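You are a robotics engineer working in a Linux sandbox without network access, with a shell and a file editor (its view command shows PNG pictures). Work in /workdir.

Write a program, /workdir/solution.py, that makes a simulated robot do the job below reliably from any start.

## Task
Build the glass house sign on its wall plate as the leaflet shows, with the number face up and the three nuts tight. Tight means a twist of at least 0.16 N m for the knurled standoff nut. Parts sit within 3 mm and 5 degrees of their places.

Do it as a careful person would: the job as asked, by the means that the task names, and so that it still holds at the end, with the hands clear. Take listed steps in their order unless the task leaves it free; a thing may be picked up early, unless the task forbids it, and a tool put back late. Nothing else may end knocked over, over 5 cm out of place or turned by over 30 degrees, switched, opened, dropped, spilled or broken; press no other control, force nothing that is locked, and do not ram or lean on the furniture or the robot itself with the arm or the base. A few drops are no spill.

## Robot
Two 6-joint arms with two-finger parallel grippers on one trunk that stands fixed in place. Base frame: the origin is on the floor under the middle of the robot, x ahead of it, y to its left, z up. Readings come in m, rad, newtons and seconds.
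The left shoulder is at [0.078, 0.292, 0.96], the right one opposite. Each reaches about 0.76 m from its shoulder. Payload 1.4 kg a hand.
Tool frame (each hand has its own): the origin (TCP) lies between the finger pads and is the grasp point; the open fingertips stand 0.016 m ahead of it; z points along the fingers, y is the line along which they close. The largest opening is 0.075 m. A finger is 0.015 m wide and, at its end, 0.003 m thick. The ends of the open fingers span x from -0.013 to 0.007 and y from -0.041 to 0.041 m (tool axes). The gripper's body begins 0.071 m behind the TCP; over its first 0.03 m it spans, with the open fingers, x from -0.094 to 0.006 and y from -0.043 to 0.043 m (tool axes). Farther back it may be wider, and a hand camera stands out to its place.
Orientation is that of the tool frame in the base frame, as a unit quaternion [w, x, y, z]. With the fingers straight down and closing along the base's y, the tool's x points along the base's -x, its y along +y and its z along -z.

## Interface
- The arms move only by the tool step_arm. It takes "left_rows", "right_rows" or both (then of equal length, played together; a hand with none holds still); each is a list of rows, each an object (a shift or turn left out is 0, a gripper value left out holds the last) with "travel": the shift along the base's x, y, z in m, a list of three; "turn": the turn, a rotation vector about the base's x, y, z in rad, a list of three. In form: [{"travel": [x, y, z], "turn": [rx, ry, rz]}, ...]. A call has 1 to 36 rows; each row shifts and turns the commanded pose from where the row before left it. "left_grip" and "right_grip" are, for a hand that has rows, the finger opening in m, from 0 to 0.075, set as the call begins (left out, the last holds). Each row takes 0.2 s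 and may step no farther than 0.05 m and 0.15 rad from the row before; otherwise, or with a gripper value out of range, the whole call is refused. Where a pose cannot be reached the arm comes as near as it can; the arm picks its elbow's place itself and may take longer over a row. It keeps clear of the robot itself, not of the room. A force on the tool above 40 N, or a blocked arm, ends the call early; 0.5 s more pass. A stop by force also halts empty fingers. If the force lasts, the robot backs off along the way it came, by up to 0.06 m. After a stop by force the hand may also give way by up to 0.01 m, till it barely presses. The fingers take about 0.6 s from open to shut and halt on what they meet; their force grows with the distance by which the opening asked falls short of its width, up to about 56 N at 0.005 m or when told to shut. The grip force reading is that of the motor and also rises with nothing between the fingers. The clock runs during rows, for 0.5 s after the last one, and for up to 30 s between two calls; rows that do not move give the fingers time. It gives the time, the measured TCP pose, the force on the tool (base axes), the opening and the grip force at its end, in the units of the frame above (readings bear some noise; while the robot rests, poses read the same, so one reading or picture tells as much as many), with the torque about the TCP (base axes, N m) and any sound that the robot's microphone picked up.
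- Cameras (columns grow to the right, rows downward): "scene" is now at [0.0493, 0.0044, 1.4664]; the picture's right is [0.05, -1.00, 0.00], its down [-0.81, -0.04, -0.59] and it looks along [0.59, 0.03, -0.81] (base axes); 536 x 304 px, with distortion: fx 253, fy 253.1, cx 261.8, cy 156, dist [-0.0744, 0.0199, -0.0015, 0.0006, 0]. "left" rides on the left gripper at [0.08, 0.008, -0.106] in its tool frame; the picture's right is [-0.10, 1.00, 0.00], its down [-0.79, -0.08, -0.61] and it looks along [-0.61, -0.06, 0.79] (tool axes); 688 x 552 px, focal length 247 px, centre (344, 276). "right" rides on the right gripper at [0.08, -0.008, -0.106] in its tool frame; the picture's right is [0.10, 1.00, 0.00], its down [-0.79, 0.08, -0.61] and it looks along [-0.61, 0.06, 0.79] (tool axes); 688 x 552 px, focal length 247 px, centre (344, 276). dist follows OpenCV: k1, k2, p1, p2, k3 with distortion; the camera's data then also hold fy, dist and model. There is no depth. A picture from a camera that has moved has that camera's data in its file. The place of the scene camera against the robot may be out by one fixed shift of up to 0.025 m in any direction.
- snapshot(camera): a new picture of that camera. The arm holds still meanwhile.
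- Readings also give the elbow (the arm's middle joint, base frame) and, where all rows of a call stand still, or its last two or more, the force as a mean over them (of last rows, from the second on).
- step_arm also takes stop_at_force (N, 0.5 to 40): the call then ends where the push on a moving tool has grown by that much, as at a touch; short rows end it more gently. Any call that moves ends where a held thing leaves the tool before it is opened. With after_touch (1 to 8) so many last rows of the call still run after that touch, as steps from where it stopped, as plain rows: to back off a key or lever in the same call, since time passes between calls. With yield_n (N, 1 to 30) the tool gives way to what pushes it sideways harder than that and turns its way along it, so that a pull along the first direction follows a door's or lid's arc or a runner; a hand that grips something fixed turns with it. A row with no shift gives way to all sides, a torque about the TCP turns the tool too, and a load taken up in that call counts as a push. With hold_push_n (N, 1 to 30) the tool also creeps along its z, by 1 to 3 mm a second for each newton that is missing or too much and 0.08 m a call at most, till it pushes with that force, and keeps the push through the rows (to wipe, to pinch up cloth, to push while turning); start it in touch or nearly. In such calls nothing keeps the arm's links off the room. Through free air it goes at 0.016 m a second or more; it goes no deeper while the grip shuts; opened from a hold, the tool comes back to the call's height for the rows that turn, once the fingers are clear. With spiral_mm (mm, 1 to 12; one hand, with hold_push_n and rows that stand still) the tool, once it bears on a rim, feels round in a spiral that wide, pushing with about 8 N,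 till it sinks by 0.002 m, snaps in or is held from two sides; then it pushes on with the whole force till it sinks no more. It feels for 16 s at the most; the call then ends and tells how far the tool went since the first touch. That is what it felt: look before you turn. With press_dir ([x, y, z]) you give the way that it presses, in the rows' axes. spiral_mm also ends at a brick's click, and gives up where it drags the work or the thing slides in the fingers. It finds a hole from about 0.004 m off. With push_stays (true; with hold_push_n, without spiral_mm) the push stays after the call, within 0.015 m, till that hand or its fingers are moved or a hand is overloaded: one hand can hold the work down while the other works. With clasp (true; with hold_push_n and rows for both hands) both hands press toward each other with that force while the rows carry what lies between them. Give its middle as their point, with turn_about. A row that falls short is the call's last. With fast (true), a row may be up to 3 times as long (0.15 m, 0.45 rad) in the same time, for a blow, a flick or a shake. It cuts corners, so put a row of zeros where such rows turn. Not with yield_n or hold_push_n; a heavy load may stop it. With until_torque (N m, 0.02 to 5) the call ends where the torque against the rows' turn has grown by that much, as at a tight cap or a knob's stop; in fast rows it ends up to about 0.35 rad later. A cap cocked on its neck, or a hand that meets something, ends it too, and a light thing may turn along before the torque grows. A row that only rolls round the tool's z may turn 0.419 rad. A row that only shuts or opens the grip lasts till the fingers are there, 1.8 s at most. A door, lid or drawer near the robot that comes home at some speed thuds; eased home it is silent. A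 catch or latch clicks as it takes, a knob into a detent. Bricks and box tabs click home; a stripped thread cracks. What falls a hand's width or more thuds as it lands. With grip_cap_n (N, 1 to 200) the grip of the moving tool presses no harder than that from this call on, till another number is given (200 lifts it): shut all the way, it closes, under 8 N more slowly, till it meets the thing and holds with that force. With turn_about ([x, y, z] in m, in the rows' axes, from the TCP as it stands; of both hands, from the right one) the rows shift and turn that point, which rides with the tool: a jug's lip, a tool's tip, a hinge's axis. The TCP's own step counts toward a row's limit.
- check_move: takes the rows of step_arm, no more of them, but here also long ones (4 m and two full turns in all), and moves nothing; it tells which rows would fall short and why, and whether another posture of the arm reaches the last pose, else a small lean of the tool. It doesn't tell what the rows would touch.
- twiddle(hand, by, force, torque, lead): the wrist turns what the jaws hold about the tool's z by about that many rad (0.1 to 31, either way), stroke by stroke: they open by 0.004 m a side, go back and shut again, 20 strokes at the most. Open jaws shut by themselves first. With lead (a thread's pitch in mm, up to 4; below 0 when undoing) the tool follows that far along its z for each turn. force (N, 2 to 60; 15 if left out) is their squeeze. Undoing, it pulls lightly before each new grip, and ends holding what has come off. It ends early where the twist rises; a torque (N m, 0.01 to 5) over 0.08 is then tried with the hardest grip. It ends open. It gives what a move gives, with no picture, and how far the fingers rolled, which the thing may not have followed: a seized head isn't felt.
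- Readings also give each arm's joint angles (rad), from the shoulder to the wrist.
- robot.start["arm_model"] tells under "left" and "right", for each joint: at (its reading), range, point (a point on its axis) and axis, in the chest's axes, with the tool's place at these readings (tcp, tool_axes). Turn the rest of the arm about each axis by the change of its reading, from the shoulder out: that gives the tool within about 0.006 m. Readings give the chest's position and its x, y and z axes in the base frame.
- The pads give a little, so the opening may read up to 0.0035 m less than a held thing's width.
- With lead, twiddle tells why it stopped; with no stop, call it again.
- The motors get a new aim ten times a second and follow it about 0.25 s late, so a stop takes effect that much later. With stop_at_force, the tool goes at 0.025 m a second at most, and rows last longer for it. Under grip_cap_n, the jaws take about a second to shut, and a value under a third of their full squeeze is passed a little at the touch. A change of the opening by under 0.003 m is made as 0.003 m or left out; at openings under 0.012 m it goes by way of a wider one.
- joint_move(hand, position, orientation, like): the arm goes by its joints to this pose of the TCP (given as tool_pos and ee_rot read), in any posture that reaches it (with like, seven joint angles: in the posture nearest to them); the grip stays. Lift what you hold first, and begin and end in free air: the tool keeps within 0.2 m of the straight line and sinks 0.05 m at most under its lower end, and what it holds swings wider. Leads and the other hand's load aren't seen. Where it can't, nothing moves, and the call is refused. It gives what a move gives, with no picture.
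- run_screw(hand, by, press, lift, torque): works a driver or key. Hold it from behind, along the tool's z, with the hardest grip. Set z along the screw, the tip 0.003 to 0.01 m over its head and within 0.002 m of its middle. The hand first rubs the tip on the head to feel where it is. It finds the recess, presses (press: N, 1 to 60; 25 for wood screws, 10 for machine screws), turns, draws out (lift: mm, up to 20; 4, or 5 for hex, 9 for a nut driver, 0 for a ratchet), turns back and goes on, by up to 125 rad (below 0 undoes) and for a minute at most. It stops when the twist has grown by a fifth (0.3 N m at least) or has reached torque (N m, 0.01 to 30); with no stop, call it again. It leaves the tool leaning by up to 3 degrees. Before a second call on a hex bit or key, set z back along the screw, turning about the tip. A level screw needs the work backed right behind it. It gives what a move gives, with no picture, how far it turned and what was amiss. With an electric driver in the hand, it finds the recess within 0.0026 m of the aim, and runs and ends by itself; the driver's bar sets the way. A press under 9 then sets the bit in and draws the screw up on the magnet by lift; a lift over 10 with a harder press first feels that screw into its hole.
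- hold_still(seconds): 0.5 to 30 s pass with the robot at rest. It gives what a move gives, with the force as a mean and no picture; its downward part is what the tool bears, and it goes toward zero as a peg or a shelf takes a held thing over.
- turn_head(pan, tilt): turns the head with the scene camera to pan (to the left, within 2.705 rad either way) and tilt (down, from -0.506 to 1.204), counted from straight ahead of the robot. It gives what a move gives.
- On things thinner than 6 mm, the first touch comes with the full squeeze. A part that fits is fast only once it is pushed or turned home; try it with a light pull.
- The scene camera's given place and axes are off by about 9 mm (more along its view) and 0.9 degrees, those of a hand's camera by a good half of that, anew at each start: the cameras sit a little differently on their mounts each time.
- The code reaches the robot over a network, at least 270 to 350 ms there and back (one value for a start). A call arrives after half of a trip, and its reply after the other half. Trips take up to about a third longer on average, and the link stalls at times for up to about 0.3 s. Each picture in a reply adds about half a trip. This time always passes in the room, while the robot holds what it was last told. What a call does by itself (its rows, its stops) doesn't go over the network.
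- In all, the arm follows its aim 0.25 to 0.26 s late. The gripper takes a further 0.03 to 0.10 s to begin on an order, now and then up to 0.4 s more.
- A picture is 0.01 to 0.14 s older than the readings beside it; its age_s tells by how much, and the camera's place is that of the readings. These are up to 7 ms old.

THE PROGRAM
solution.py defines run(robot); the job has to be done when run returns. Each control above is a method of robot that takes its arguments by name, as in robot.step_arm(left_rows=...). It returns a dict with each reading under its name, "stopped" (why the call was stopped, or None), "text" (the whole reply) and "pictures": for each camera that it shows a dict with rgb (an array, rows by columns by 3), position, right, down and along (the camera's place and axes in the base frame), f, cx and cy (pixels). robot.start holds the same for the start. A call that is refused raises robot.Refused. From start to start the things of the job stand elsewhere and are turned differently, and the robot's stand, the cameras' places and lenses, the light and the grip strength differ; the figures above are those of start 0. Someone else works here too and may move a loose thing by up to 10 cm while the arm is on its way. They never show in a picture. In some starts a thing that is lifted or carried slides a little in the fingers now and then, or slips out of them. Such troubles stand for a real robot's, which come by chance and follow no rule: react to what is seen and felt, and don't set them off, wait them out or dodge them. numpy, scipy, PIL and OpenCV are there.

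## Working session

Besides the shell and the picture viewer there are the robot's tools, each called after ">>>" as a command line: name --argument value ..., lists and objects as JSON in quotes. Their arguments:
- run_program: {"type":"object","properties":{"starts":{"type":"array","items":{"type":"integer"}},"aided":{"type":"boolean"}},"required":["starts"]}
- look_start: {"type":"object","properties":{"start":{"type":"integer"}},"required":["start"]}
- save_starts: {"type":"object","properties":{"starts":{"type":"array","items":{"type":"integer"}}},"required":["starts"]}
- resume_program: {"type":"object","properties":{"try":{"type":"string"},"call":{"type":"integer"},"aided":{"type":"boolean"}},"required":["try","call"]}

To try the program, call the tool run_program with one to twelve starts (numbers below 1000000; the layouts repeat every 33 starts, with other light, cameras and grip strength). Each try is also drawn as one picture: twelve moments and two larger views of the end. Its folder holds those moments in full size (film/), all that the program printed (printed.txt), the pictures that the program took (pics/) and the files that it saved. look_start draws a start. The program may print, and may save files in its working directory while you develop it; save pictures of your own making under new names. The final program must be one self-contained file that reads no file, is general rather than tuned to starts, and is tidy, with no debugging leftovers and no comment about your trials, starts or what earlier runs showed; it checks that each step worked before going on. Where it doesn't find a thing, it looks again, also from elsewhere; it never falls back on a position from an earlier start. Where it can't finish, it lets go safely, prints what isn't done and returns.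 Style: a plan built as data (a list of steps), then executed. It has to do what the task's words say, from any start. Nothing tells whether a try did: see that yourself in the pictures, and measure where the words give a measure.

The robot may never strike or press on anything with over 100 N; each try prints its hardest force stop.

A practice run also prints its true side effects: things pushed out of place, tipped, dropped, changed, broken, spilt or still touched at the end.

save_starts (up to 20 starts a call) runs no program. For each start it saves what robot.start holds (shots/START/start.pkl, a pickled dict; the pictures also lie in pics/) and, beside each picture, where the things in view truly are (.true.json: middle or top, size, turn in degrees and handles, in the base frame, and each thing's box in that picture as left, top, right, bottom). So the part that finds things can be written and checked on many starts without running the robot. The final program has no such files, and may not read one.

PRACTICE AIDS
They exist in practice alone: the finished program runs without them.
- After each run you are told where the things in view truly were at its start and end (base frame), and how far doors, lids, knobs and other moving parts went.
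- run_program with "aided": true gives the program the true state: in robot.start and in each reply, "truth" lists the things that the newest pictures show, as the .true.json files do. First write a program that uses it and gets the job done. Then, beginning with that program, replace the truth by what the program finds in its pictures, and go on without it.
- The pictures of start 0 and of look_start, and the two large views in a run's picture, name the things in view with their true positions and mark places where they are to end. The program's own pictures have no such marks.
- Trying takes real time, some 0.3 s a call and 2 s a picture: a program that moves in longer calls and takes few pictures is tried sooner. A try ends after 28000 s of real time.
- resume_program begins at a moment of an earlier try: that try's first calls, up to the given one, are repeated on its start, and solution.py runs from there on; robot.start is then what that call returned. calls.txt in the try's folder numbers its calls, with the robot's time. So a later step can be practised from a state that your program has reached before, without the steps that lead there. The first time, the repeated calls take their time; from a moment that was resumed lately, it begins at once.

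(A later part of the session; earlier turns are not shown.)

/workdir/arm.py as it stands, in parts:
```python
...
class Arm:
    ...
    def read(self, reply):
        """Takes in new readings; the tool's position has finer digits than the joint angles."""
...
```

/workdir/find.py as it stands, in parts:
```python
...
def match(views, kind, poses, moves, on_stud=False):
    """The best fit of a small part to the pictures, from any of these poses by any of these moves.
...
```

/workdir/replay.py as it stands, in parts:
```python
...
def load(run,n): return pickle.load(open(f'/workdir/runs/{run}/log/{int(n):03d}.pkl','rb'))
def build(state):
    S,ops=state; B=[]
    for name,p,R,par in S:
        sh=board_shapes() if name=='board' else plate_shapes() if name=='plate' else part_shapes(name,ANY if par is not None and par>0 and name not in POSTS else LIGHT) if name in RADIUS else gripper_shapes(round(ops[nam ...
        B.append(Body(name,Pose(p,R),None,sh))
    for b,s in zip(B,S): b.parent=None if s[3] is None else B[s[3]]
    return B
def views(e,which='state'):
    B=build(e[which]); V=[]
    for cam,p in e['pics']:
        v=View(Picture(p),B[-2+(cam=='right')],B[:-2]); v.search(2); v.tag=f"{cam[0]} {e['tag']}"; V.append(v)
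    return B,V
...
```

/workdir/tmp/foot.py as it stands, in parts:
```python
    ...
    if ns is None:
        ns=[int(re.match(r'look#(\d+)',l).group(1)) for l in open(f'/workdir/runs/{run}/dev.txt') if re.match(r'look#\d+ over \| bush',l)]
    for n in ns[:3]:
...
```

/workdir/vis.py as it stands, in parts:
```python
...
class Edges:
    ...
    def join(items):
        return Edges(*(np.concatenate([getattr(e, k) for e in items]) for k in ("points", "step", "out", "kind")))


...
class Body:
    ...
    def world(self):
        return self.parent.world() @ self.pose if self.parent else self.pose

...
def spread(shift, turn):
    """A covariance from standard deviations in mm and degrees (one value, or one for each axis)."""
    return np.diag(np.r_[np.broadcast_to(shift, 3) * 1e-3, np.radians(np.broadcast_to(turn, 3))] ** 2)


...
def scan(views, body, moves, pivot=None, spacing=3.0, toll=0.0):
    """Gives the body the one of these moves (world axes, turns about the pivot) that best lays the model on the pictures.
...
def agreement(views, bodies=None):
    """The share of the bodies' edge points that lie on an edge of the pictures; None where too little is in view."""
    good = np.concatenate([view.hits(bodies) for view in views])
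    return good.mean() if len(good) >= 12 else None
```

View /workdir/tmp/a.png

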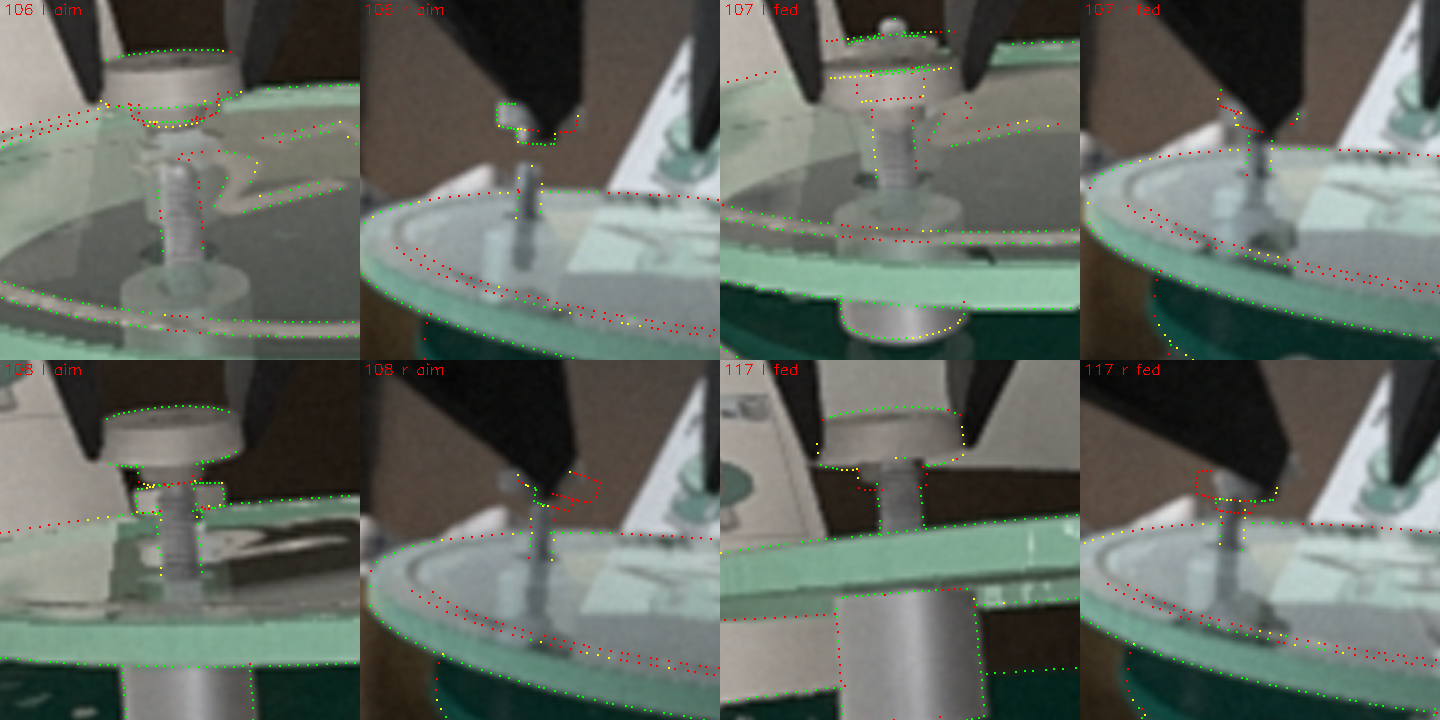

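```bash
cd /workdir && export OMP_NUM_THREADS=1 && cat > t_moved.py <<'E'
from replay import *
import re,os
for run in sorted(os.listdir('runs')):
    if not run[:3] in ('022','023','024') or not os.path.exists(f'runs/{run}/dev.txt'): continue
    L=open(f'runs/{run}/dev.txt').read().split('\n')
    for i,l in enumerate(L):
        m=re.match(r'  moved (long|short|bush|nut) ',l)
        if not m: continue
        k=re.match(r'look#(\d+) (\w+)',L[i+1])
        if not k or k[2] not in ('over','aim','fed'): continue
        e=load(run,k[1])
        B,V=views(e); B0=build(e['before'])
        j=next(j for j,b in enumerate(B) if b.name==m[1] and b.parent.name in('left','right'))
        part=B[j]; after=part.pose; before=B0[j].pose
        C=[np.array([t['centre'][0]+0.02,t['centre'][1],0.76]) for t in e['truth'] if 'board' in t['name']]
        def err():
            if not C: return ''
            p=B[0].pose.inv()(part.world()((HEIGHT[m[1]]-FOOT[m[1]])/2*Z))
            T=[t for t in e['truth'] if m[1] in t['name']]
            t=min(T,key=lambda t:np.linalg.norm(t['centre']-C[0]-p))
            return '%.1f t%s/%.0f'%(np.linalg.norm(t['centre']-C[0]-p)*1e3,t['tilt'],np.degrees(np.arccos(part.world().R[2,2])))
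        out=[]
        for pose in (before,after):
            part.pose=pose
            s=scan(V,part,np.zeros((1,6)))
            er=err()
            fit(V,{part:(pose,spread([0.5,0.3,0.5],[0.4,1.5,0.4]))},(3,2,2))
            out.append('err %s score %.2f agr %s'%(er,s,'/'.join('%.2f'%(agreement([v],[part]) or -1) for v in V)))
        print(run[:3],run[9:],k[1],k[2],m[1],l[l.index('['):],'|',' => '.join(out))
E
python t_moved.py
```

```text
024 11 84 over bush [-1.0 0.0 -3.0 ; -0.0 12.0 0.0] | err 1.3 t4/0 score 0.59 agr 0.64/0.78 => err 4.9 t4/11 score 0.70 agr 0.76/0.74
024 11 89 aim bush [-1.0 -0.0 6.0 ; -0.0 -8.0 -0.0] | err 4.2 t11/0 score 0.54 agr 0.53/0.71 => err 1.1 t11/12 score 0.69 agr 0.92/0.84
024 11 120 over nut [-1.0 -0.0 -0.0 ; -0.0 0.0 0.0] | err 1.3 t1/1 score 0.78 agr 0.98/1.00 => err 0.4 t1/2 score 0.91 agr 0.98/1.00
024 11 124 fed nut [2.0 0.0 -1.0 ; 0.0 0.0 0.0] | err 3.1 t0/1 score 0.58 agr 0.97/0.70 => err 1.2 t0/2 score 0.80 agr 0.98/0.84
024 12 52 over short [0.0 0.0 -2.0 ; 0.0 -0.0 -0.0] | err 2.1 t0/0 score 0.60 agr 0.80/0.88 => err 0.7 t0/1 score 0.70 agr 0.75/0.97
024 12 106 fed bush [-3.0 0.0 -3.0 ; -0.0 4.0 0.0] | err 0.6 t1/0 score 0.52 agr 0.74/0.68 => err 4.8 t1/4 score 0.68 agr 0.63/-1.00
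024 12 107 aim bush [2.0 -0.0 4.0 ; -0.0 -4.0 -0.0] | err 3.8 t3/1 score 0.40 agr 0.31/-1.00 => err 0.7 t3/3 score 0.72 agr 0.96/0.50
024 12 118 fed bush [1.0 0.0 -0.0 ; -0.0 16.0 0.0] | err 0.9 t11/1 score 0.58 agr 0.61/0.69 => err 0.7 t11/11 score 0.77 agr 0.89/0.82
024 12 141 aim nut [-0.0 -0.0 -2.0 ; -0.0 -0.0 -0.0] | err 2.3 t2/0 score 0.65 agr 0.98/0.45 => err 0.9 t2/2 score 0.75 agr 0.98/0.82
024 12 164 over nut [-0.0 -0.0 3.0 ; 0.0 -0.0 0.0] | err 3.0 t1/1 score 0.57 agr 0.90/0.98 => err 1.1 t1/3 score 0.80 agr 0.88/0.96
024 14 115 fed nut [4.0 0.0 5.0 ; 0.0 -4.0 -0.0] | err 2.0 t0/0 score 0.60 agr 0.75/0.95 => err 5.0 t0/4 score 0.74 agr 0.84/0.83
024 14 145 over nut [-0.0 0.0 8.0 ; 0.0 -0.0 -0.0] | err 5.0 t0/3 score 0.40 agr 0.59/0.30 => err 4.7 t0/4 score 0.65 agr 0.71/0.71
024 16 111 over nut [-1.0 -0.0 2.0 ; -0.0 4.0 0.0] | err 1.4 t1/1 score 0.67 agr 1.00/0.78 => err 1.0 t1/5 score 0.80 agr 1.00/1.00
024 16 126 over nut [2.0 0.0 -4.0 ; -0.0 4.0 0.0] | err 1.1 t2/1 score 0.64 agr 0.91/0.89 => err 2.0 t2/3 score 0.73 agr 0.89/0.83
024 19 55 over short [6.0 -0.0 7.0 ; -0.0 0.0 -0.0] | err 9.3 t1/1 score 0.32 agr 0.28/0.17 => err 1.0 t1/2 score 0.79 agr 0.98/0.82
024 20 53 over short [1.0 -0.0 1.0 ; 0.0 0.0 0.0] | err 1.8 t1/1 score 0.56 agr 0.94/1.00 => err 1.0 t1/2 score 0.85 agr 0.96/1.00
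024 20 84 fed bush [-4.0 0.0 -3.0 ; 0.0 8.0 -0.0] | err 1.1 t9/0 score 0.54 agr 0.69/0.74 => err 5.4 t9/9 score 0.75 agr 0.75/0.87
024 20 85 aim bush [7.0 -0.0 -2.0 ; 0.0 0.0 -0.0] | err 4.6 t1/0 score 0.47 agr 0.40/0.80 => err 5.2 t1/1 score 0.74 agr 0.83/0.38
024 20 140 over nut [0.0 0.0 -2.0 ; 0.0 -0.0 -0.0] | err 1.7 t0/0 score 0.67 agr 1.00/0.80 => err 1.1 t0/3 score 0.79 agr 1.00/0.98
024 20 172 over nut [-4.0 -0.0 -5.0 ; -0.0 0.0 -0.0] | err 7.2 t0/1 score 0.40 agr 0.33/0.41 => err 13.4 t0/1 score 0.79 agr 0.98/0.57
024 20 173 aim nut [-0.0 -0.0 2.0 ; 0.0 -0.0 -0.0] | err 15.2 t0/0 score 0.58 agr 0.86/0.56 => err 13.6 t0/0 score 0.78 agr 0.86/0.54
024 20 186 over nut [4.0 -0.0 7.0 ; -0.0 4.0 0.0] | err 7.2 t0/3 score 0.40 agr 0.52/0.07 => err 5.1 t0/7 score 0.66 agr 0.89/0.45
024 20 199 over nut [-8.0 -0.0 -3.0 ; -0.0 0.0 -0.0] | err 8.8 t0/3 score 0.28 agr 0.49/0.02 => err 13.5 t0/1 score 0.74 agr 0.94/0.52
024 22 20 over long [-1.0 -0.0 2.0 ; -0.0 0.0 -0.0] | err 1.4 t1/1 score 0.71 agr 0.88/0.98 => err 1.0 t1/1 score 0.80 agr 0.87/1.00
024 22 90 fed bush [-4.0 -0.0 -3.0 ; -0.0 4.0 -0.0] | err 0.2 t3/0 score 0.52 agr 0.82/0.61 => err 4.8 t3/4 score 0.70 agr 0.70/0.88
024 22 91 aim bush [6.0 -0.0 -1.0 ; -0.0 -4.0 -0.0] | err 4.8 t2/0 score 0.47 agr 0.43/0.72 => err 5.3 t2/3 score 0.69 agr 0.83/0.54
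024 22 93 fed bush [-3.0 -0.0 4.0 ; 0.0 -0.0 0.0] | err 5.4 t2/1 score 0.56 agr 0.78/0.61 => err 0.6 t2/1 score 0.68 agr 0.88/0.68
024 22 104 fed bush [1.0 0.0 -1.0 ; -0.0 12.0 0.0] | err 0.8 t10/0 score 0.58 agr 0.64/0.76 => err 0.9 t10/12 score 0.72 agr 0.90/0.93
024 23 115 over nut [-1.0 -0.0 -0.0 ; -0.0 4.0 0.0] | err 1.8 t0/0 score 0.64 agr 0.88/0.96 => err 0.7 t0/3 score 0.77 agr 0.97/0.98
024 23 145 over nut [-2.0 -0.0 1.0 ; -0.0 -0.0 -0.0] | err 2.2 t0/1 score 0.67 agr 0.90/0.48 => err 0.9 t0/3 score 0.80 agr 0.92/1.00
024 23 146 aim nut [2.0 -0.0 1.0 ; 0.0 12.0 0.0] | err 1.6 t2/1 score 0.73 agr 0.81/1.00 => err 0.7 t2/4 score 0.81 agr 0.82/1.00
024 27 91 over bush [1.0 0.0 -0.0 ; -0.0 0.0 -0.0] | err 1.1 t1/0 score 0.69 agr 0.89/0.94 => err 0.4 t1/1 score 0.85 agr 0.90/0.94
024 5 49 over short [-2.0 0.0 1.0 ; 0.0 -0.0 -0.0] | err 1.3 t1/1 score 0.71 agr 0.86/1.00 => err 0.3 t1/1 score 0.87 agr 0.84/1.00
024 5 88 aim nut [0.0 0.0 2.0 ; 0.0 0.0 0.0] | err 1.5 t5/1 score 0.73 agr 0.62/1.00 => err 1.1 t5/2 score 0.79 agr 0.74/1.00
024 5 110 over nut [-1.0 -0.0 -0.0 ; -0.0 0.0 -0.0] | err 1.2 t1/0 score 0.82 agr 1.00/1.00 => err 0.4 t1/2 score 0.95 agr 0.98/1.00
024 5 122 over nut [-0.0 -0.0 2.0 ; -0.0 -0.0 0.0] | err 1.6 t0/2 score 0.65 agr 0.98/0.93 => err 0.3 t0/1 score 0.82 agr 0.98/0.93
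024 5 135 over nut [-2.0 0.0 6.0 ; 0.0 -0.0 0.0] | err 6.1 t0/2 score 0.44 agr 0.98/0.44 => err 0.4 t0/1 score 0.83 agr 0.98/0.84
024 59 77 over bush [0.0 0.0 -5.0 ; -0.0 16.0 0.0] | err 1.4 t3/0 score 0.57 agr 0.77/0.80 => err 6.8 t3/7 score 0.50 agr 0.52/0.36
024 59 78 aim bush [-2.0 -0.0 6.0 ; 0.0 -4.0 -0.0] | err 7.3 t6/0 score 0.38 agr 0.41/0.34 => err 0.9 t6/6 score 0.70 agr 0.90/0.77
024 59 99 fed nut [4.0 0.0 1.0 ; -0.0 8.0 0.0] | err 1.6 t0/0 score 0.56 agr 0.89/0.95 => err 3.0 t0/8 score 0.75 agr 0.85/0.81
024 59 115 aim nut [1.0 -0.0 0.0 ; -0.0 -0.0 -0.0] | err 1.9 t0/0 score 0.64 agr 0.99/0.94 => err 0.9 t0/3 score 0.75 agr 0.99/0.77
024 59 117 fed nut [-3.0 -0.0 -3.0 ; 0.0 -16.0 0.0] | err 3.4 t31/0 score 0.53 agr 0.60/0.62 => err 1.4 t31/28 score 0.84 agr 0.95/0.97
024 59 133 aim nut [1.0 -0.0 1.0 ; -0.0 -0.0 0.0] | err 1.9 t0/0 score 0.62 agr 0.79/1.00 => err 1.9 t0/1 score 0.71 agr 0.85/1.00
024 9 107 fed bush [-3.0 -0.0 -2.0 ; -0.0 8.0 0.0] | err 1.7 t1/1 score 0.55 agr 0.78/0.60 => err 4.0 t1/11 score 0.61 agr 0.67/0.38
024 9 108 aim bush [-0.0 0.0 6.0 ; -0.1 12.0 -0.0] | err 4.1 t9/1 score 0.46 agr 0.33/0.50 => err 3.5 t9/12 score 0.65 agr 0.85/0.26
024 9 114 fed bush [7.0 0.0 -7.0 ; 0.0 -4.0 -0.0] | err 3.0 t21/0 score 0.52 agr 0.78/0.26 => err 5.6 t21/7 score 0.71 agr 0.79/0.62
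024 9 115 aim bush [-1.0 -0.0 -2.0 ; -0.0 4.0 -0.0] | err 4.6 t15/0 score 0.61 agr 0.76/0.24 => err 6.9 t15/6 score 0.78 agr 0.86/0.42
```

```bash
cd /workdir && python - <<'E'
import re,glob,numpy as np,collections
D=collections.defaultdict(list)
for f in glob.glob('runs/024_*/dev.txt'):
    for l in open(f):
        m=re.match(r'look#(\d+) (over|aim|fed|done) \| (long|short|bush|nut) \[.*?\] (-?[\d.]+)/(-?[\d.]+)',l)
        if m:
            D[m[3],m[2]].append((float(m[4]),float(m[5]),f.split('start')[1].split('/')[0]+'#'+m[1]))
for k in sorted(D):
    v=D[k]; print(k,len(v),'own',np.percentile([a[0] for a in v],[0,10,50]).round(2),'other',np.percentile([a[1] for a in v],[0,10,50]).round(2),[a for a in v if min(a[:2])<0.5][:14])
E
for s in 59 12 23 16 14 22 19 27 11 20 5 9; do echo -n "$s: "; awk '/^plan (long|short|bush|nut)/{if(k)printf "%s%d ",k,n; k=substr($2,1,1); n=0} /^look#[0-9]+ fed/{} /^  aim /{a=1} /^  down /{if(a){n++;a=0}} /^## .*disc|^## .*bushes/{if(k)printf "%s%d ",k,n; k=""} END{print k n}' runs/024_start$s/dev.txt; done
```

```text
('bush', 'aim') 122 own [0.69 0.74 0.84] other [0.1  0.51 0.82] [(0.97, 0.3, '22#92'), (0.83, 0.38, '20#85'), (0.85, 0.47, '20#86'), (0.82, 0.4, '20#87'), (0.81, 0.46, '20#89'), (0.87, 0.28, '9#108'), (0.88, 0.12, '9#109'), (0.92, 0.1, '9#110'), (0.92, 0.2, '9#111'), (0.88, 0.15, '9#113'), (0.92, 0.48, '9#115')]
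('bush', 'done') 36 own [0.49 0.66 0.84] other [0.48 0.56 0.74] [(0.81, 0.48, '12#101'), (0.49, 0.56, '9#118')]
('bush', 'fed') 60 own [0.64 0.69 0.83] other [-1.    0.55  0.78] [(0.69, -1.0, '12#106'), (0.66, 0.3, '9#107'), (0.79, 0.27, '9#112'), (0.74, 0.37, '9#117'), (0.64, 0.44, '23#88')]
('bush', 'over') 37 own [0.68 0.74 0.87] other [0.47 0.77 0.93] [(0.68, 0.47, '59#77')]
('long', 'aim') 59 own [0.74 0.85 0.94] other [0.67 0.82 0.98] []
('long', 'done') 36 own [0.64 0.76 0.92] other [0.57 0.72 0.84] []
('long', 'fed') 46 own [0.72 0.84 0.93] other [0.7  0.86 0.97] []
('long', 'over') 36 own [0.76 0.86 0.92] other [0.7  0.83 0.98] []
('nut', 'aim') 47 own [0.66 0.79 0.93] other [0.59 0.74 0.93] []
('nut', 'done') 29 own [0.62 0.71 0.88] other [0.83 0.88 1.  ] []
('nut', 'fed') 31 own [0.68 0.84 0.92] other [0.67 0.8  0.97] []
('nut', 'over') 33 own [0.71 0.8  0.93] other [0.45 0.66 0.96] [(0.88, 0.45, '20#186')]
('short', 'aim') 53 own [0.67 0.8  0.94] other [0.68 0.83 0.98] []
('short', 'done') 36 own [0.82 0.92 0.98] other [0.67 0.74 0.92] []
('short', 'fed') 42 own [0.62 0.85 0.93] other [0.59 0.83 0.98] []
('short', 'over') 36 own [0.77 0.86 0.93] other [0.74 0.87 0.98] []
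59: l1 l1 l1 s1 s1 s1 b2 b2 b2 n1 n6 n2
12: l1 l1 l5 s0 s1 s0 s1 s0 s1 b1 b2 b4 n1 n2 n2
23: l1 l1 l1 s1 s1 s1 b4 b5 b1 n1 n1 n1
16: l1 l2 l1 s1 s3 s2 b1 b4 b6 n1 n2 n1
14: l1 l1 l1 s1 s1 s1 b1 b1 b4 n1 n1 n1 n0
22: l2 l1 l1 s1 s1 s1 b1 b5 b1 n1
19: l1 l1 l1 s1 s1 s2 b1 b2 b1 n1
27: l1 l1 l2 s1 s1 s1 b2 b1 b1 n1
11: l1 l1 l3 s1 s1 s1 b1 b4 b2 n1 n2 n1
20: l2 l2 l1 s2 s1 s2 b2 b10 b3 b2 n1 n1 n1 n1 n0 n0
5: l1 l1 l1 s1 s1 s1 b1 b1 b1 n1 n1 n1 n1 n1
9: l1 l1 l1 s0 s1 s1 s1 b2 b8 b1 1
```

```bash
cd /workdir && python - <<'E'
import re,glob,numpy as np,collections
R=collections.defaultdict(list)
for f in sorted(glob.glob('runs/02[0-4]_*/dev.txt')):
    kind=None; aim=None; downs=[]
    def flush():
        global aim,downs
        if kind and aim is not None and downs:
            c,s=np.cos(np.radians(yaw)),np.sin(np.radians(yaw)); M=np.array([[c,s,0],[-s,c,0],[0,0,1]])
            top=123+3.8*(kind=='bush')
            R[kind].append((M@aim-[0,0,top],[M@d-[0,0,top] for d in downs],side))
        aim=None; downs=[]
    for l in open(f):
        m=re.match(r'plan (long|short|bush|nut) \d (\w+) \d+ -?\d+ (-?\d+)',l)
        if m: flush(); kind=m[1]; side=m[2]; yaw=float(m[3])
        if l.startswith('##'): flush(); kind=None
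        m=re.match(r'  (aim|down) \[(.*?)\]',l)
        if m and kind:
            v=np.array(m[2].split(),float)
            if m[1]=='aim':
                if downs: flush()
                aim=v
            else: downs.append(v)
    flush()
for k,v in R.items():
    ok1=[a for a in v if a[1][0][2]<-2.2]; late=[a for a in v if a[1][0][2]>=-2.2 and a[1][-1][2]<-2.2]; bad=[a for a in v if a[1][-1][2]>=-2.2]
    print(k,len(ok1),len(late),len(bad))
    for name,g in (('ok',ok1),('late',late),('bad',bad)):
        if g: print('  ',name,'aim',np.mean([a[0] for a in g],0).round(1),np.std([a[0] for a in g],0).round(1),'down1',np.mean([a[1][0] for a in g],0).round(1),np.std([a[1][0] for a in g],0).round(1),'last',np.mean([a[1][-1] for a in g],0).round(1))
for a in R['bush']:
    if a[1][-1][2]>=-2.2: print(a[2][0],a[0].round(1),*[d.round(1) for d in a[1]])
E
```

```text
long 83 44 3
   ok aim [-0.3  0.   2.3] [0.8 0.7 3.2] down1 [ 0.2 -0.4 -4. ] [0.6 0.7 1.3] last [ 0.1 -0.4 -4.6]
   late aim [-0.4  0.   3.3] [0.7 0.8 2. ] down1 [ 0.9 -0.2 -1. ] [0.7 0.8 1. ] last [ 0.1 -0.1 -4.4]
   bad aim [0.1 0.8 4.5] [0.9 0.6 3.2] down1 [ 2.   0.6 -1.1] [0.8 0.6 0.7] last [ 2.   0.1 -1.3]
short 79 34 6
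   ok aim [-0.1  0.   3.6] [0.8 0.8 2.8] down1 [ 0.  -0.1 -4.2] [0.5 0.6 1.7] last [ 0.  -0.1 -4.7]
   late aim [-0.2  0.2  4. ] [0.7 0.9 1.8] down1 [ 0.9  0.1 -1.1] [0.7 0.9 1. ] last [ 0.1 -0.  -4.2]
   bad aim [-0.7  0.   3. ] [0.7 0.6 2.2] down1 [ 1.2 -0.2 -0.1] [0.3 0.6 1.6] last [ 1.  -0.3 -1.6]
bush 62 42 109
   ok aim [0.2 0.1 5.2] [0.7 0.6 2.4] down1 [-0.3  0.1 -4.7] [0.7 0.5 1.4] last [-0.4  0.1 -4.9]
   late aim [-0.   0.1  4.7] [0.7 0.7 2.8] down1 [ 0.3  0.1 -1. ] [0.8 0.6 0.6] last [ 0.1  0.1 -4.8]
   bad aim [0.2 0.2 5.1] [0.7 0.7 2.4] down1 [ 1.6  0.2 -0.3] [1.2 0.7 1. ] last [ 1.8  0.1 -0.6]
nut 24 20 47
   ok aim [-0.2 -0.   1.3] [0.6 0.6 3.5] down1 [-0.1  0.2 -3.1] [0.7 0.6 1. ] last [-0.1  0.2 -3.1]
   late aim [ 0.  -0.1  3. ] [0.7 0.6 3.5] down1 [ 0.4  0.1 -0.7] [0.7 0.7 1. ] last [-0.1  0.  -2.6]
   bad aim [-0.1  0.1  3.7] [1.7 0.9 3.4] down1 [ 1.  -0.  -0.5] [1.8 0.7 1.6] last [ 1.  -0.  -1.1]
r [ 0.4 -1.3  5. ] [ 1.3 -0.5 -0.7] [ 1.1 -0.1 -0.4] [ 1.1 -0.5 -0.7] [ 1.1 -0.4 -0.5]
l [-1.1  1.4  3.9] [0.2 0.7 0.2] [0.4 0.5 0.1] [0.6 0.6 0.5] [ 0.2  0.5 -0.9]
r [0.4 0.8 4.1] [ 2.9  0.8 -1.1] [ 3.3  1.  -0.2]
l [-0.9 -0.8  3. ] [ 0.1 -0.1 -0.7] [ 0.3 -0.  -1. ] [ 0.7  0.  -0.9] [ 1.5  0.3 -1.6]
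l [ 0.3 -0.   5. ] [ 1.1  1.7 -0.6] [ 1.2  1.4 -0.8] [ 1.8  1.1 -1.7] [ 1.7  0.5 -1.2]
l [0.9 0.2 7. ] [ 0.6  0.  -0.7] [ 0.6 -0.  -0.8] [ 0.7 -0.1 -1.1] [ 0.7 -0.8 -0.4]
l [-0.2 -0.1 -0.5] [-0.2 -0.1 -0.2] [ 0.  -0.1 -1. ] [ 0.   0.2 -1. ] [ 0.3  1.  -0.3]
l [ 0.  -0.6  4.1] [ 0.  -0.6 -0.4] [ 0.  -0.6 -0.6] [ 0.1 -0.6 -0.7] [-0.1 -1.2 -0.6]
l [0.3 0.1 5.7] [-0.1  0.2 -1. ] [0.3 0.6 0.2] [ 0.1 -0.1 -0.8] [ 0.2 -0.  -1. ]
r [-1.   0.5  2.8] [1.7 0.7 0. ] [3.6 0.6 0. ]
l [0.3 1.7 4.5] [2.6 1.3 0.3] [ 2.   1.6 -0.5] [ 2.   1.4 -0.2] [ 1.3  1.8 -0.8]
l [0.9 1.3 6.9] [3.9 0.5 0.1]
l [ 0.2 -0.3  6.7] [ 0.5 -0.3 -0.9] [ 0.4 -0.6 -0.7] [ 0.4 -0.1 -0.8] [ 0.5 -0.2 -0.8]
l [ 0.2 -0.4  7.1] [ 0.7 -0.4 -1.5] [ 0.7 -0.3 -1.4] [ 0.8 -0.2 -1.1] [ 0.6  0.2 -1.7]
l [0.8 0.  7.2] [ 0.5 -0.2 -0.7] [ 0.7 -0.2 -0.9] [ 0.6 -0.  -0.5] [ 0.9 -0.4 -0.7]
r [0.8 1.2 5. ] [ 2.2  1.6 -1.8] [ 1.6  1.  -1.6] [ 1.4  0.8 -1.8] [ 1.5  0.1 -2.1]
r [ 0.4 -0.2  7.9] [ 0.6  0.2 -0.6] [ 0.6  0.3 -0.5] [ 0.8  0.1 -0.4] [ 0.6  0.3 -0.3]
r [0.3 0.8 6.5] [ 3.4  0.  -0.1]
r [ 0.5  1.3 -0.2] [2.4 1.9 0.2]
r [0.7 0.5 4.8] [ 1.2  0.5 -0.5] [ 1.2  0.3 -0.2] [ 1.2  0.5 -0.3] [ 1.7 -0.1 -0.5]
r [0.4 0.5 6.3] [ 1.3  0.6 -0.4] [ 0.   0.8 -1. ] [ 0.5  1.1 -0.5] [ 0.9  1.  -0.6]
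r [-0.3  0.1  9.2] [ 1.7 -0.4 -0.4] [ 2.  -0.7 -0.5] [ 1.9 -0.5 -0.9] [ 1.8 -0.6 -0.6]
r [-1.6 -0.   0.8] [ 0.6 -0.4 -1.2] [ 1.3  0.  -0.4] [ 1.5  0.1 -0.6] [ 1.4  0.9 -1. ]
r [ 1.4 -0.3 11.1] [ 2.7 -0.1 -1.3] [ 2.7 -0.6 -0.7] [ 2.6  0.3 -0.4] [ 2.   0.2 -0.9]
r [ 0.9 -0.8  6.4] [ 0.5 -0.7 -0.4] [ 1.2 -0.7 -0.8] [ 2.5 -0.3 -0.7] [ 2.5 -0.3 -1.1]
r [ 0.3 -1.2  3.8] [-0.6 -0.4 -0.5] [ 1.1 -1.  -0.2] [ 1.7 -0.8 -0.4] [ 1.9 -0.5 -0.4]
r [-0.1  1.3  6.2] [1.7 1.2 0.2] [2.4 1.1 0.3] [2.5 1.5 0.2]
r [ 1.1 -0.4  5.9] [-0.7 -0.6 -0.7] [-0.6 -0.8 -0.9] [ 1.5 -0.3 -1.2] [ 2.3 -0.5 -0.9]
r [1.5 0.7 9.8] [ 2.8  1.4 -0.3]
r [ 0.4 -0.7  6.9] [ 2.2 -1.   0.8] [ 2.2 -0.3  0.7] [2.4 0.3 0.5] [1.3 0.3 0.1]
r [-0.2  0.7  4.4] [ 1.6 -0.3  0. ] [ 2.6 -0.6  0.3] [ 2.3 -0.   0.2] [ 2.2 -0.5  0.4]
r [ 1.3 -0.5  5.2] [ 3.8 -1.4 -0.2]
l [-0.4  0.9  7.8] [5.1 0.3 6.6]
l [-0.9  0.7  4.4] [ 0.4  0.3 -1.5] [ 0.6  0.  -1.4] [ 0.3 -0.4 -1.8] [ 0.6  0.8 -1.8]
l [-0.4  0.1  1.8] [ 1.5 -1.6 -1. ] [ 2.1 -1.4 -0.5] [ 1.8 -1.2 -0.9] [ 1.6 -0.4 -0.8]
l [-0.3 -0.4  4.5] [ 0.8 -0.1 -0.9] [ 0.8 -0.2 -1.2] [ 0.8 -0.2 -0.7] [ 0.9  0.6 -1.6]
l [0.6 0.  8.3] [ 1.3 -0.  -0.7] [ 1.7 -0.  -0.8] [ 1.6 -0.2 -0.8] [ 1.5  0.  -0.9]
l [1.1 0.3 8.8] [ 1.5  0.2 -0.8] [ 1.6  0.4 -1.1] [ 2.   0.6 -1. ] [ 1.9  0.6 -0.8]
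l [ 0.8 -0.1  6.2] [-0.7 -0.7 -0.9] [-0.5 -0.7 -1. ] [-0.3 -0.6 -1. ] [ 2.4 -0.2 -1.4]
r [-0.2 -0.6  5.3] [ 2.8 -0.2 -0.4] [ 2.7 -0.1  0.3] [2.5 0.5 0.4] [1.5 0.8 0.4]
r [0.3 1.  4.7] [ 0.   1.4 -1.2] [ 0.3  0.9 -0.9] [ 0.7  0.8 -1.7] [ 0.7  0.6 -1.7]
r [0.3 1.  4.6] [ 0.9  0.5 -0.5] [ 1.2  0.8 -0.3] [ 2.4  0.7 -0.9] [ 2.4  0.4 -0.6]
r [0.  0.7 5.1] [ 1.2 -0.5 -0.1] [ 1.8 -0.1 -1.1] [ 1.8 -0.5 -0.8] [ 2.2 -0.5 -1. ]
l [-0.6 -0.4  0.5] [ 1.2  0.7 -0.5] [ 1.   0.8 -0.9] [ 1.2 -0.1 -0.3] [-0.1 -0.7 -1.2]
r [ 0.  -1.1  5.9] [ 2.4 -0.9  0.2] [ 3.  -0.6  0.6]
r [-0.7 -0.5  6. ] [2.7 0.1 0. ] [3.  0.  1.1] [ 2.  -0.3  0.7] [ 2.1 -0.3  0.7]
r [-0.4 -0.5  1.6] [-0.1  1.6  0.1] [ 0.2 -0.2 -1.3] [ 0.3 -0.5 -1.3] [ 1.4 -0.4 -1.8]
r [ 0.4 -1.2  4.1] [ 0.7 -2.  -0.4] [ 1.6 -1.2 -0.4] [ 2.1 -0.7 -0.6] [ 2.1 -1.  -0.4]
r [0.4 0.1 4.7] [ 2.4  0.4 -0.6] [ 2.3  0.8 -0.4] [ 2.6  0.2 -0.2] [ 2.2 -0.4 -0.4]
l [-1.1  0.5 -0.4] [ 0.6  0.8 -0.4] [ 0.5  0.7 -0.7] [ 0.5  1.  -0.5] [ 0.5  0.5 -0.8]
l [0.7 0.6 6.2] [-0.   0.9 -0.3] [-0.1  0.6 -0.7] [-0.1  0.6 -1.1] [-0.1  0.5 -1. ]
r [0.5 1.2 3.8] [ 2.1 -0.7 -1.7] [ 2.  -0.1 -1.7] [ 1.7 -0.7 -0.7] [ 1.  -1.5 -1.7]
r [-1.2  0.5  1.4] [ 1.   0.6 -0.5] [ 1.   0.7 -1. ] [ 1.1  0.2 -0.6] [ 1.   0.5 -0.9]
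l [ 0.3 -0.5  4.7] [ 1.6 -0.9 -0.2] [ 3.3 -0.2 -0.7]
l [0.9 0.6 6. ] [ 2.7  0.6 -0.4] [3.5 0.9 0. ]
l [0.8 0.3 4.3] [ 2.1  0.1 -1.8] [ 2.3  0.1 -2. ] [ 1.9  0.2 -1.6] [ 1.8  0.1 -1.8]
l [-0.   0.3  3.8] [ 0.3  0.7 -1. ] [ 0.   0.2 -1.8] [ 0.1  0.3 -1.9] [ 0.1  0.3 -2. ]
l [ 0.1  0.2 -0.7] [ 0.3  0.3 -1.1] [ 0.3  0.2 -0.5] [ 0.4 -0.2 -1.3] [ 0.3  0.  -1.6]
l [-0.3  1.3  4.5] [-0.4  0.3 -0.8] [-0.3  0.3 -0.9] [-0.1  0.4 -1.1] [-0.1 -0.3 -1.1]
l [ 0.3 -1.2  6.6] [ 0.8 -0.1 -0.7] [ 1.7 -0.3 -0.9] [ 2.2 -0.4 -1. ] [ 2.1 -0.3 -0.7]
l [-1.2 -0.2  2.8] [ 0.4 -0.5 -0.7] [ 0.5 -0.4 -0.7] [ 0.5 -0.4 -0.5] [ 0.5  0.1 -0.9]
l [1.2 0.4 9.9] [ 3.3  0.4 -0.1]
l [-0.4 -1.1  3.7] [2.2 0.5 0.4] [ 2.2  0.5 -0.1] [1.8 0.7 0.2] [1.9 0.7 0.2]
l [-0.2  1.5  6.4] [2.4 1.5 0. ] [ 2.6  1.3 -0.1] [ 2.6  1.1 -0.1] [ 2.2  0.8 -0.3]
l [-0.5 -0.9  5.4] [ 0.4  0.5 -0.3] [ 0.5  0.6 -0.7] [ 0.7  0.4 -0.5] [ 0.8  0.4 -0.7]
r [-0.8  0.8  4. ] [ 2.7  1.6 -0.5]
r [0.9 1.  6.8] [ 2.7 -0.  -0.7] [ 2.6  0.5 -0.3] [ 2.5  0.3 -0.1] [ 2.4  0.6 -0.4]
r [ 0.3 -0.3  4.4] [ 1.1 -0.5  1.8] [ 0.5 -0.1 -0.4] [ 0.4  0.3 -0.9] [ 0.3 -0.1 -1.3]
r [0.3 0.9 4.8] [ 3.   1.5 -0.2]
r [-1.4 -0.6  3.3] [ 0.1 -1.7  1.1] [-1.  -1.2 -1.5] [-0.2 -0.6 -1.1] [ 0.  -0.7 -1.9]
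r [ 0.9 -0.4  7.6] [ 0.9 -0.1 -0.3] [ 1.2 -0.5 -1.2] [ 1.5 -1.5 -1.6] [ 1.6 -1.3 -1.2]
l [1.4 0.2 7.3] [3.2 1.2 0.2]
l [ 0.5 -0.2  5. ] [ 2.1  0.2 -0.1] [2.7 0.4 0. ] [ 2.   0.4 -0.3] [ 1.9  0.5 -0.1]
l [0.7 1.2 8.3] [ 3.4  0.9 -0.1]
r [0.8 0.8 5.7] [ 3.5  1.1 -0.6]
r [0.2 1.  4.3] [ 2.  -0.1 -0.5] [ 2.2 -0.4 -0.1] [ 2.2 -0.4 -0.3] [ 0.   0.  -0.9]
r [-0.6  0.4  3.5] [1.5 0.8 1.1] [2.2 0.5 0.3] [1.4 0.8 0. ] [1.9 0.4 1. ]
r [0.7 0.6 5.3] [ 2.3 -0.5 -0.7] [ 2.  -0.4  0.2] [-1.  -0.9 -1.6] [-0.8 -0.8 -1.5]
r [-0.4 -0.5  3.5] [ 0.3 -0.5 -0.7] [ 0.6 -0.3 -1.3] [ 0.8 -0.1 -1.1] [ 1.2 -0.1 -1.4]
l [0.3 1.3 6.5] [ 1.6  1.  -1.8] [ 3.1  0.5 -1.3]
r [ 1.7 -0.4  0.9] [ 4.  -0.5 -0.9]
r [0.3 0.9 5.3] [ 0.8 -0.2  2. ] [0.  0.1 0.2] [ 1.2 -0.5 -0.2] [ 1.3 -0.1 -0.7]
r [ 1.4 -0.2 10.2] [ 1.6 -0.4 -0.1] [ 1.7  0.2 -0.3] [ 1.6 -0.1 -0.2] [ 1.8  0.1 -1.6]
r [0.2 1.1 6.4] [0.7 0.2 0.9] [ 0.6  0.4 -0.5] [ 1.   0.2 -0.2] [ 1.1 -0.1 -0.3]
r [-0.8  0.8  3.9] [0.4 1.1 0.3] [ 2.1  0.2 -0.7] [ 2.1 -0.2 -1. ] [ 2.1 -0.5 -1.3]
r [-0.2  0.3  4.2] [0.  0.4 0.6] [ 0.1 -0.3 -0.9] [ 1.7 -0.3 -0.6] [ 1.9 -0.4 -1.6]
r [ 0.8 -0.1  8.4] [ 0.1 -0.5  1.5] [ 0.1 -0.  -0.3] [ 0.4  0.  -0.3] [ 1.1 -0.4 -0.3]
r [ 0.6 -0.9  4.9] [ 2.5 -0.4 -0.3] [2.4 0.2 0.6] [ 1.8  0.3 -0.5] [ 1.7  0.2 -0.3]
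r [ 0.2 -1.   9.7] [ 0.9 -0.7 -0.4] [ 1.  -0.5 -0.3] [ 1.1 -0.5 -0.6] [ 1.  -0.1 -0.7]
r [1.1 0.4 5.9] [ 3.   0.4 -0.1]
r [ 0.7 -0.3  6.6] [ 0.4  0.5 -1.1] [ 0.2  1.  -1.3] [ 0.4  0.3 -1.5] [ 0.2  0.1 -1.7]
r [1.7 0.1 9.2] [2.8 0.5 0.1] [ 2.6  0.5 -0.1] [ 2.8  0.8 -0.1] [ 2.1  1.  -0.3]
r [ 0.5 -0.9  3.6] [ 2.3  0.3 -0.2] [ 3.  -0.2 -0.8] [3.2 0.1 0.1]
r [-0.4  1.7 -0.1] [ 3.5  0.3 -0.7]
r [-0.1 -0.3  3.5] [ 1.6  0.6 -1.5] [ 1.6  0.5 -2.1] [ 1.7  0.1 -2.2] [ 1.7  0.5 -1.8]
r [ 0.5 -0.1  5.5] [ 1.6 -0.2 -0.6] [ 1.8 -0.1 -0.7] [ 2.1  0.  -0.5] [ 2.2 -0.1 -0.4]
r [ 0.5 -0.3  4.3] [ 1.9 -0.7 -0.1] [ 1.5 -0.1  0.2] [ 1.8 -0.1 -0.1] [1.1 0.  0.1]
r [ 1.4  0.1 10.4] [ 2.1  0.5 -0.1] [2.3 0.5 0.4] [ 1.8 -0.1  0. ] [ 2.   0.2 -0.1]
r [ 0.1 -0.1  4.1] [ 1.5 -0.9 -0.4] [ 2.3 -1.4 -0.1] [ 2.6 -0.9  0.2] [ 2.2 -0.6 -0.1]
l [-1.4  0.8  2.7] [ 0.8 -0.3 -0.1] [ 1.2 -0.8 -0.4] [ 1.7 -0.8 -0.4] [ 1.5 -1.3 -1. ]
l [-1.3  0.4  3.4] [ 1.8  0.4 -0.3] [ 1.5  0.8 -0.6] [ 1.5  0.4 -0.7] [ 1.7  0.6 -0.7]
l [ 0.5 -0.3  2.8] [3.7 1.  0.1]
l [-0.7  0.5  3.2] [ 2.4  0.8 -0.5] [2.3 0.7 0.3] [2.6 0.7 0.3] [1.9 0.2 0.1]
l [ 0.5 -0.9  4.1] [ 2.6  0.  -0.1] [ 2.5  0.3 -0.2] [2.5 0.4 0. ] [ 2.4  0.1 -0.2]
l [0.3 0.7 4.7] [ 3.6  0.3 -0.4]
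l [-0.6  0.4  4.6] [1.6 0.3 1.1] [2.7 0.2 0.3] [ 1.6  0.4 -0.3] [1.5 0.3 0.1]
l [ 1.8 -0.   7.4] [ 3.1 -0.3 -0.1]
l [-1.2  0.5  3.3] [ 0.6  0.4 -1.6] [ 1.2  0.5 -1.6] [ 1.4  0.4 -1.6] [ 1.3  0.1 -1.6]
l [0.4 0.2 5.6] [ 2.3  0.3 -2.2] [ 1.8 -0.  -1.4] [ 1.7 -0.1 -1.3] [ 1.6 -0.3 -1.4]
```

```bash
cd /workdir && export OMP_NUM_THREADS=1 && awk '/## 6 /,/## 7 /' runs/024_start19/dev.txt | grep -v settle | cut -c1-170 | head -40; n=$(grep -m1 "disc hover" runs/024_start19/dev.txt | sed 's/look#\([0-9]*\).*/\1/'); python replay.py 024_start19 2 1 45 f 1 $n $((n+1))
```

```text
## 6 green disc
   hold 0.0834 -30 right 20 0 -90 0.08 0.08
   hold here 30 right 20 -40 90 0.08 0.08
  stagger (0, 22) -13 11 11
look#22 disc hover | green [0.0 -0.0 0.0 ; 0.0 0.0 -0.0] -1.00 | right [-1.0 0.4 -5.3 ; -0.8 0.0 0.7] 0.96
TROUBLE green disc the green is not where it should be 165.2
    is green [ 20 235  62] y -90.0 t 0
=== t1: calls 86 sim 165.2 real 944 cpu 48 move 697 pic 185/44
  stagger (6, 0) -61 -20 55
  stagger (0, 26) -16 18 55
look#23 out | left [-0.0 0.2 0.1 ; 0.2 -0.1 -0.3] 0.87 | right [-0.1 0.7 -0.0 ; -0.1 0.0 0.0] 0.82
  turned -53.3
  disc guess 0.92 [21.0 234.5 60.0 ; -0.0 0.0 -0.4] 0.14 [-12.8 -1.7 123.4 ; -0.0 0.0 -53.2] 0.08 [-2.7 2.2 83.8 ; 0.0 0.0 -0.5] true [ 20 235  62] y-90 t0
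   hold 0.0834 -30 right 20 0 -90 0.08 0.08
   hold here 30 right 20 -40 90 0.08 0.08
  stagger (0, 16) -24 55 55
look#24 disc hover | green [0.3 0.2 0.0 ; 0.0 0.0 -0.0] 1.00 | right [0.1 0.1 -0.0 ; -0.0 -0.1 0.1] 0.97
look#25 disc near | green [0.0 0.1 0.0 ; 0.0 0.0 -0.0] 0.85 | right [-0.8 0.4 -1.2 ; -0.1 -0.1 0.1] 0.88
look#26 disc at | right [4.6 -3.7 2.3 ; 0.2 -0.2 -0.5] 0.96
  rim true [ 20 235  63] y-90 t0 opening 0.0046
  stagger (0, 16) 53 55 55
look#27 peer | right [-1.2 -2.7 2.9 ; -0.5 -0.2 -0.0] 0.93
look#28 peer | left [-1.6 -2.4 2.0 ; -0.5 0.0 -0.0] 0.93
   hold 0.0834 -32 right 20 0 -90 0.08 0.08
  stagger (0, 14) 38 55 55
look#29 disc hover | green [0.1 -0.0 0.0 ; -0.0 0.0 0.0] 0.92 | right [0.4 -0.3 0.3 ; -0.2 -0.1 1.1] 0.80
look#30 disc near | green [0.1 -0.1 0.0 ; -0.0 0.0 -0.0] 1.00 | right [1.1 -0.4 0.2 ; 0.1 -0.1 -0.1] 0.85
look#31 disc at | right [1.8 -1.1 -0.5 ; 0.0 0.0 -0.2] 0.84
  rim true [ 20 236  63] y-59 t0 opening 0.0048
look#32 disc up | green [0.0 -0.1 0.0 ; -0.2 0.0 0.0] 1.00 | right [-0.1 -0.5 -1.8 ; -0.1 0.1 -0.0] 0.79
  watch left 85 0.22 0 55
  stagger (6, 0) -52 1 1
look#33 over | green [-2.7 -0.4 0.1 ; 0.4 -0.8 0.3] 0.97/0.94 | left [-0.0 -0.2 0.2 ; -0.0 0.1 0.3] 0.91 | right [1.6 -1.1 1.8 ; 0.2 -0.3 -0.4] 0.74
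look#34 aim | green [-0.6 -0.1 0.1 ; 0.0 -1.0 -0.0] 0.99/0.92 | left [-0.1 0.3 -0.0 ; -0.1 -0.0 -0.1] 0.87 | right [0.1 0.3 0.6 ; 0.1 -0.1 0.0] 0.82
  aim [0.4 0.8 130.9] [-0.1 -0.1 130.7] [1.0 -0.1 130.4] true [  1   0 134] y-88 t0
  down [0.7 0.5 117.5] [0.4 0.0 117.4] [1.0 0.0 117.3] 
look#35 fed | green [0.0 -0.0 0.3 ; 0.1 -0.7 0.1] 0.96/0.94 | left [-0.1 0.2 0.1 ; 0.0 -0.0 -0.0] 0.87 | right [-0.2 -0.2 -0.2 ; 0.0 0.0 -0.0] 0.87
  fed [0.8 0.9 117.4] [0.0 -0.6 117.3] [1.6 -0.5 117.1] true [  1   0 120] y-88 t0
look#36 disc low | green [-0.3 0.0 0.2 ; -0.1 -0.1 0.0] 0.97/0.91 | left [-0.1 0.0 -0.0 ; 0.0 0.0 -0.0] 0.91 | right [0.2 0.6 0.1 ; -0.1 -0.0 0.1] 0.81
  low [1.2 -0.7 86.9] [1.2 -0.7 86.7] [1.2 -0.7 87.0] true [ 1  0 90] y-89 t0
```

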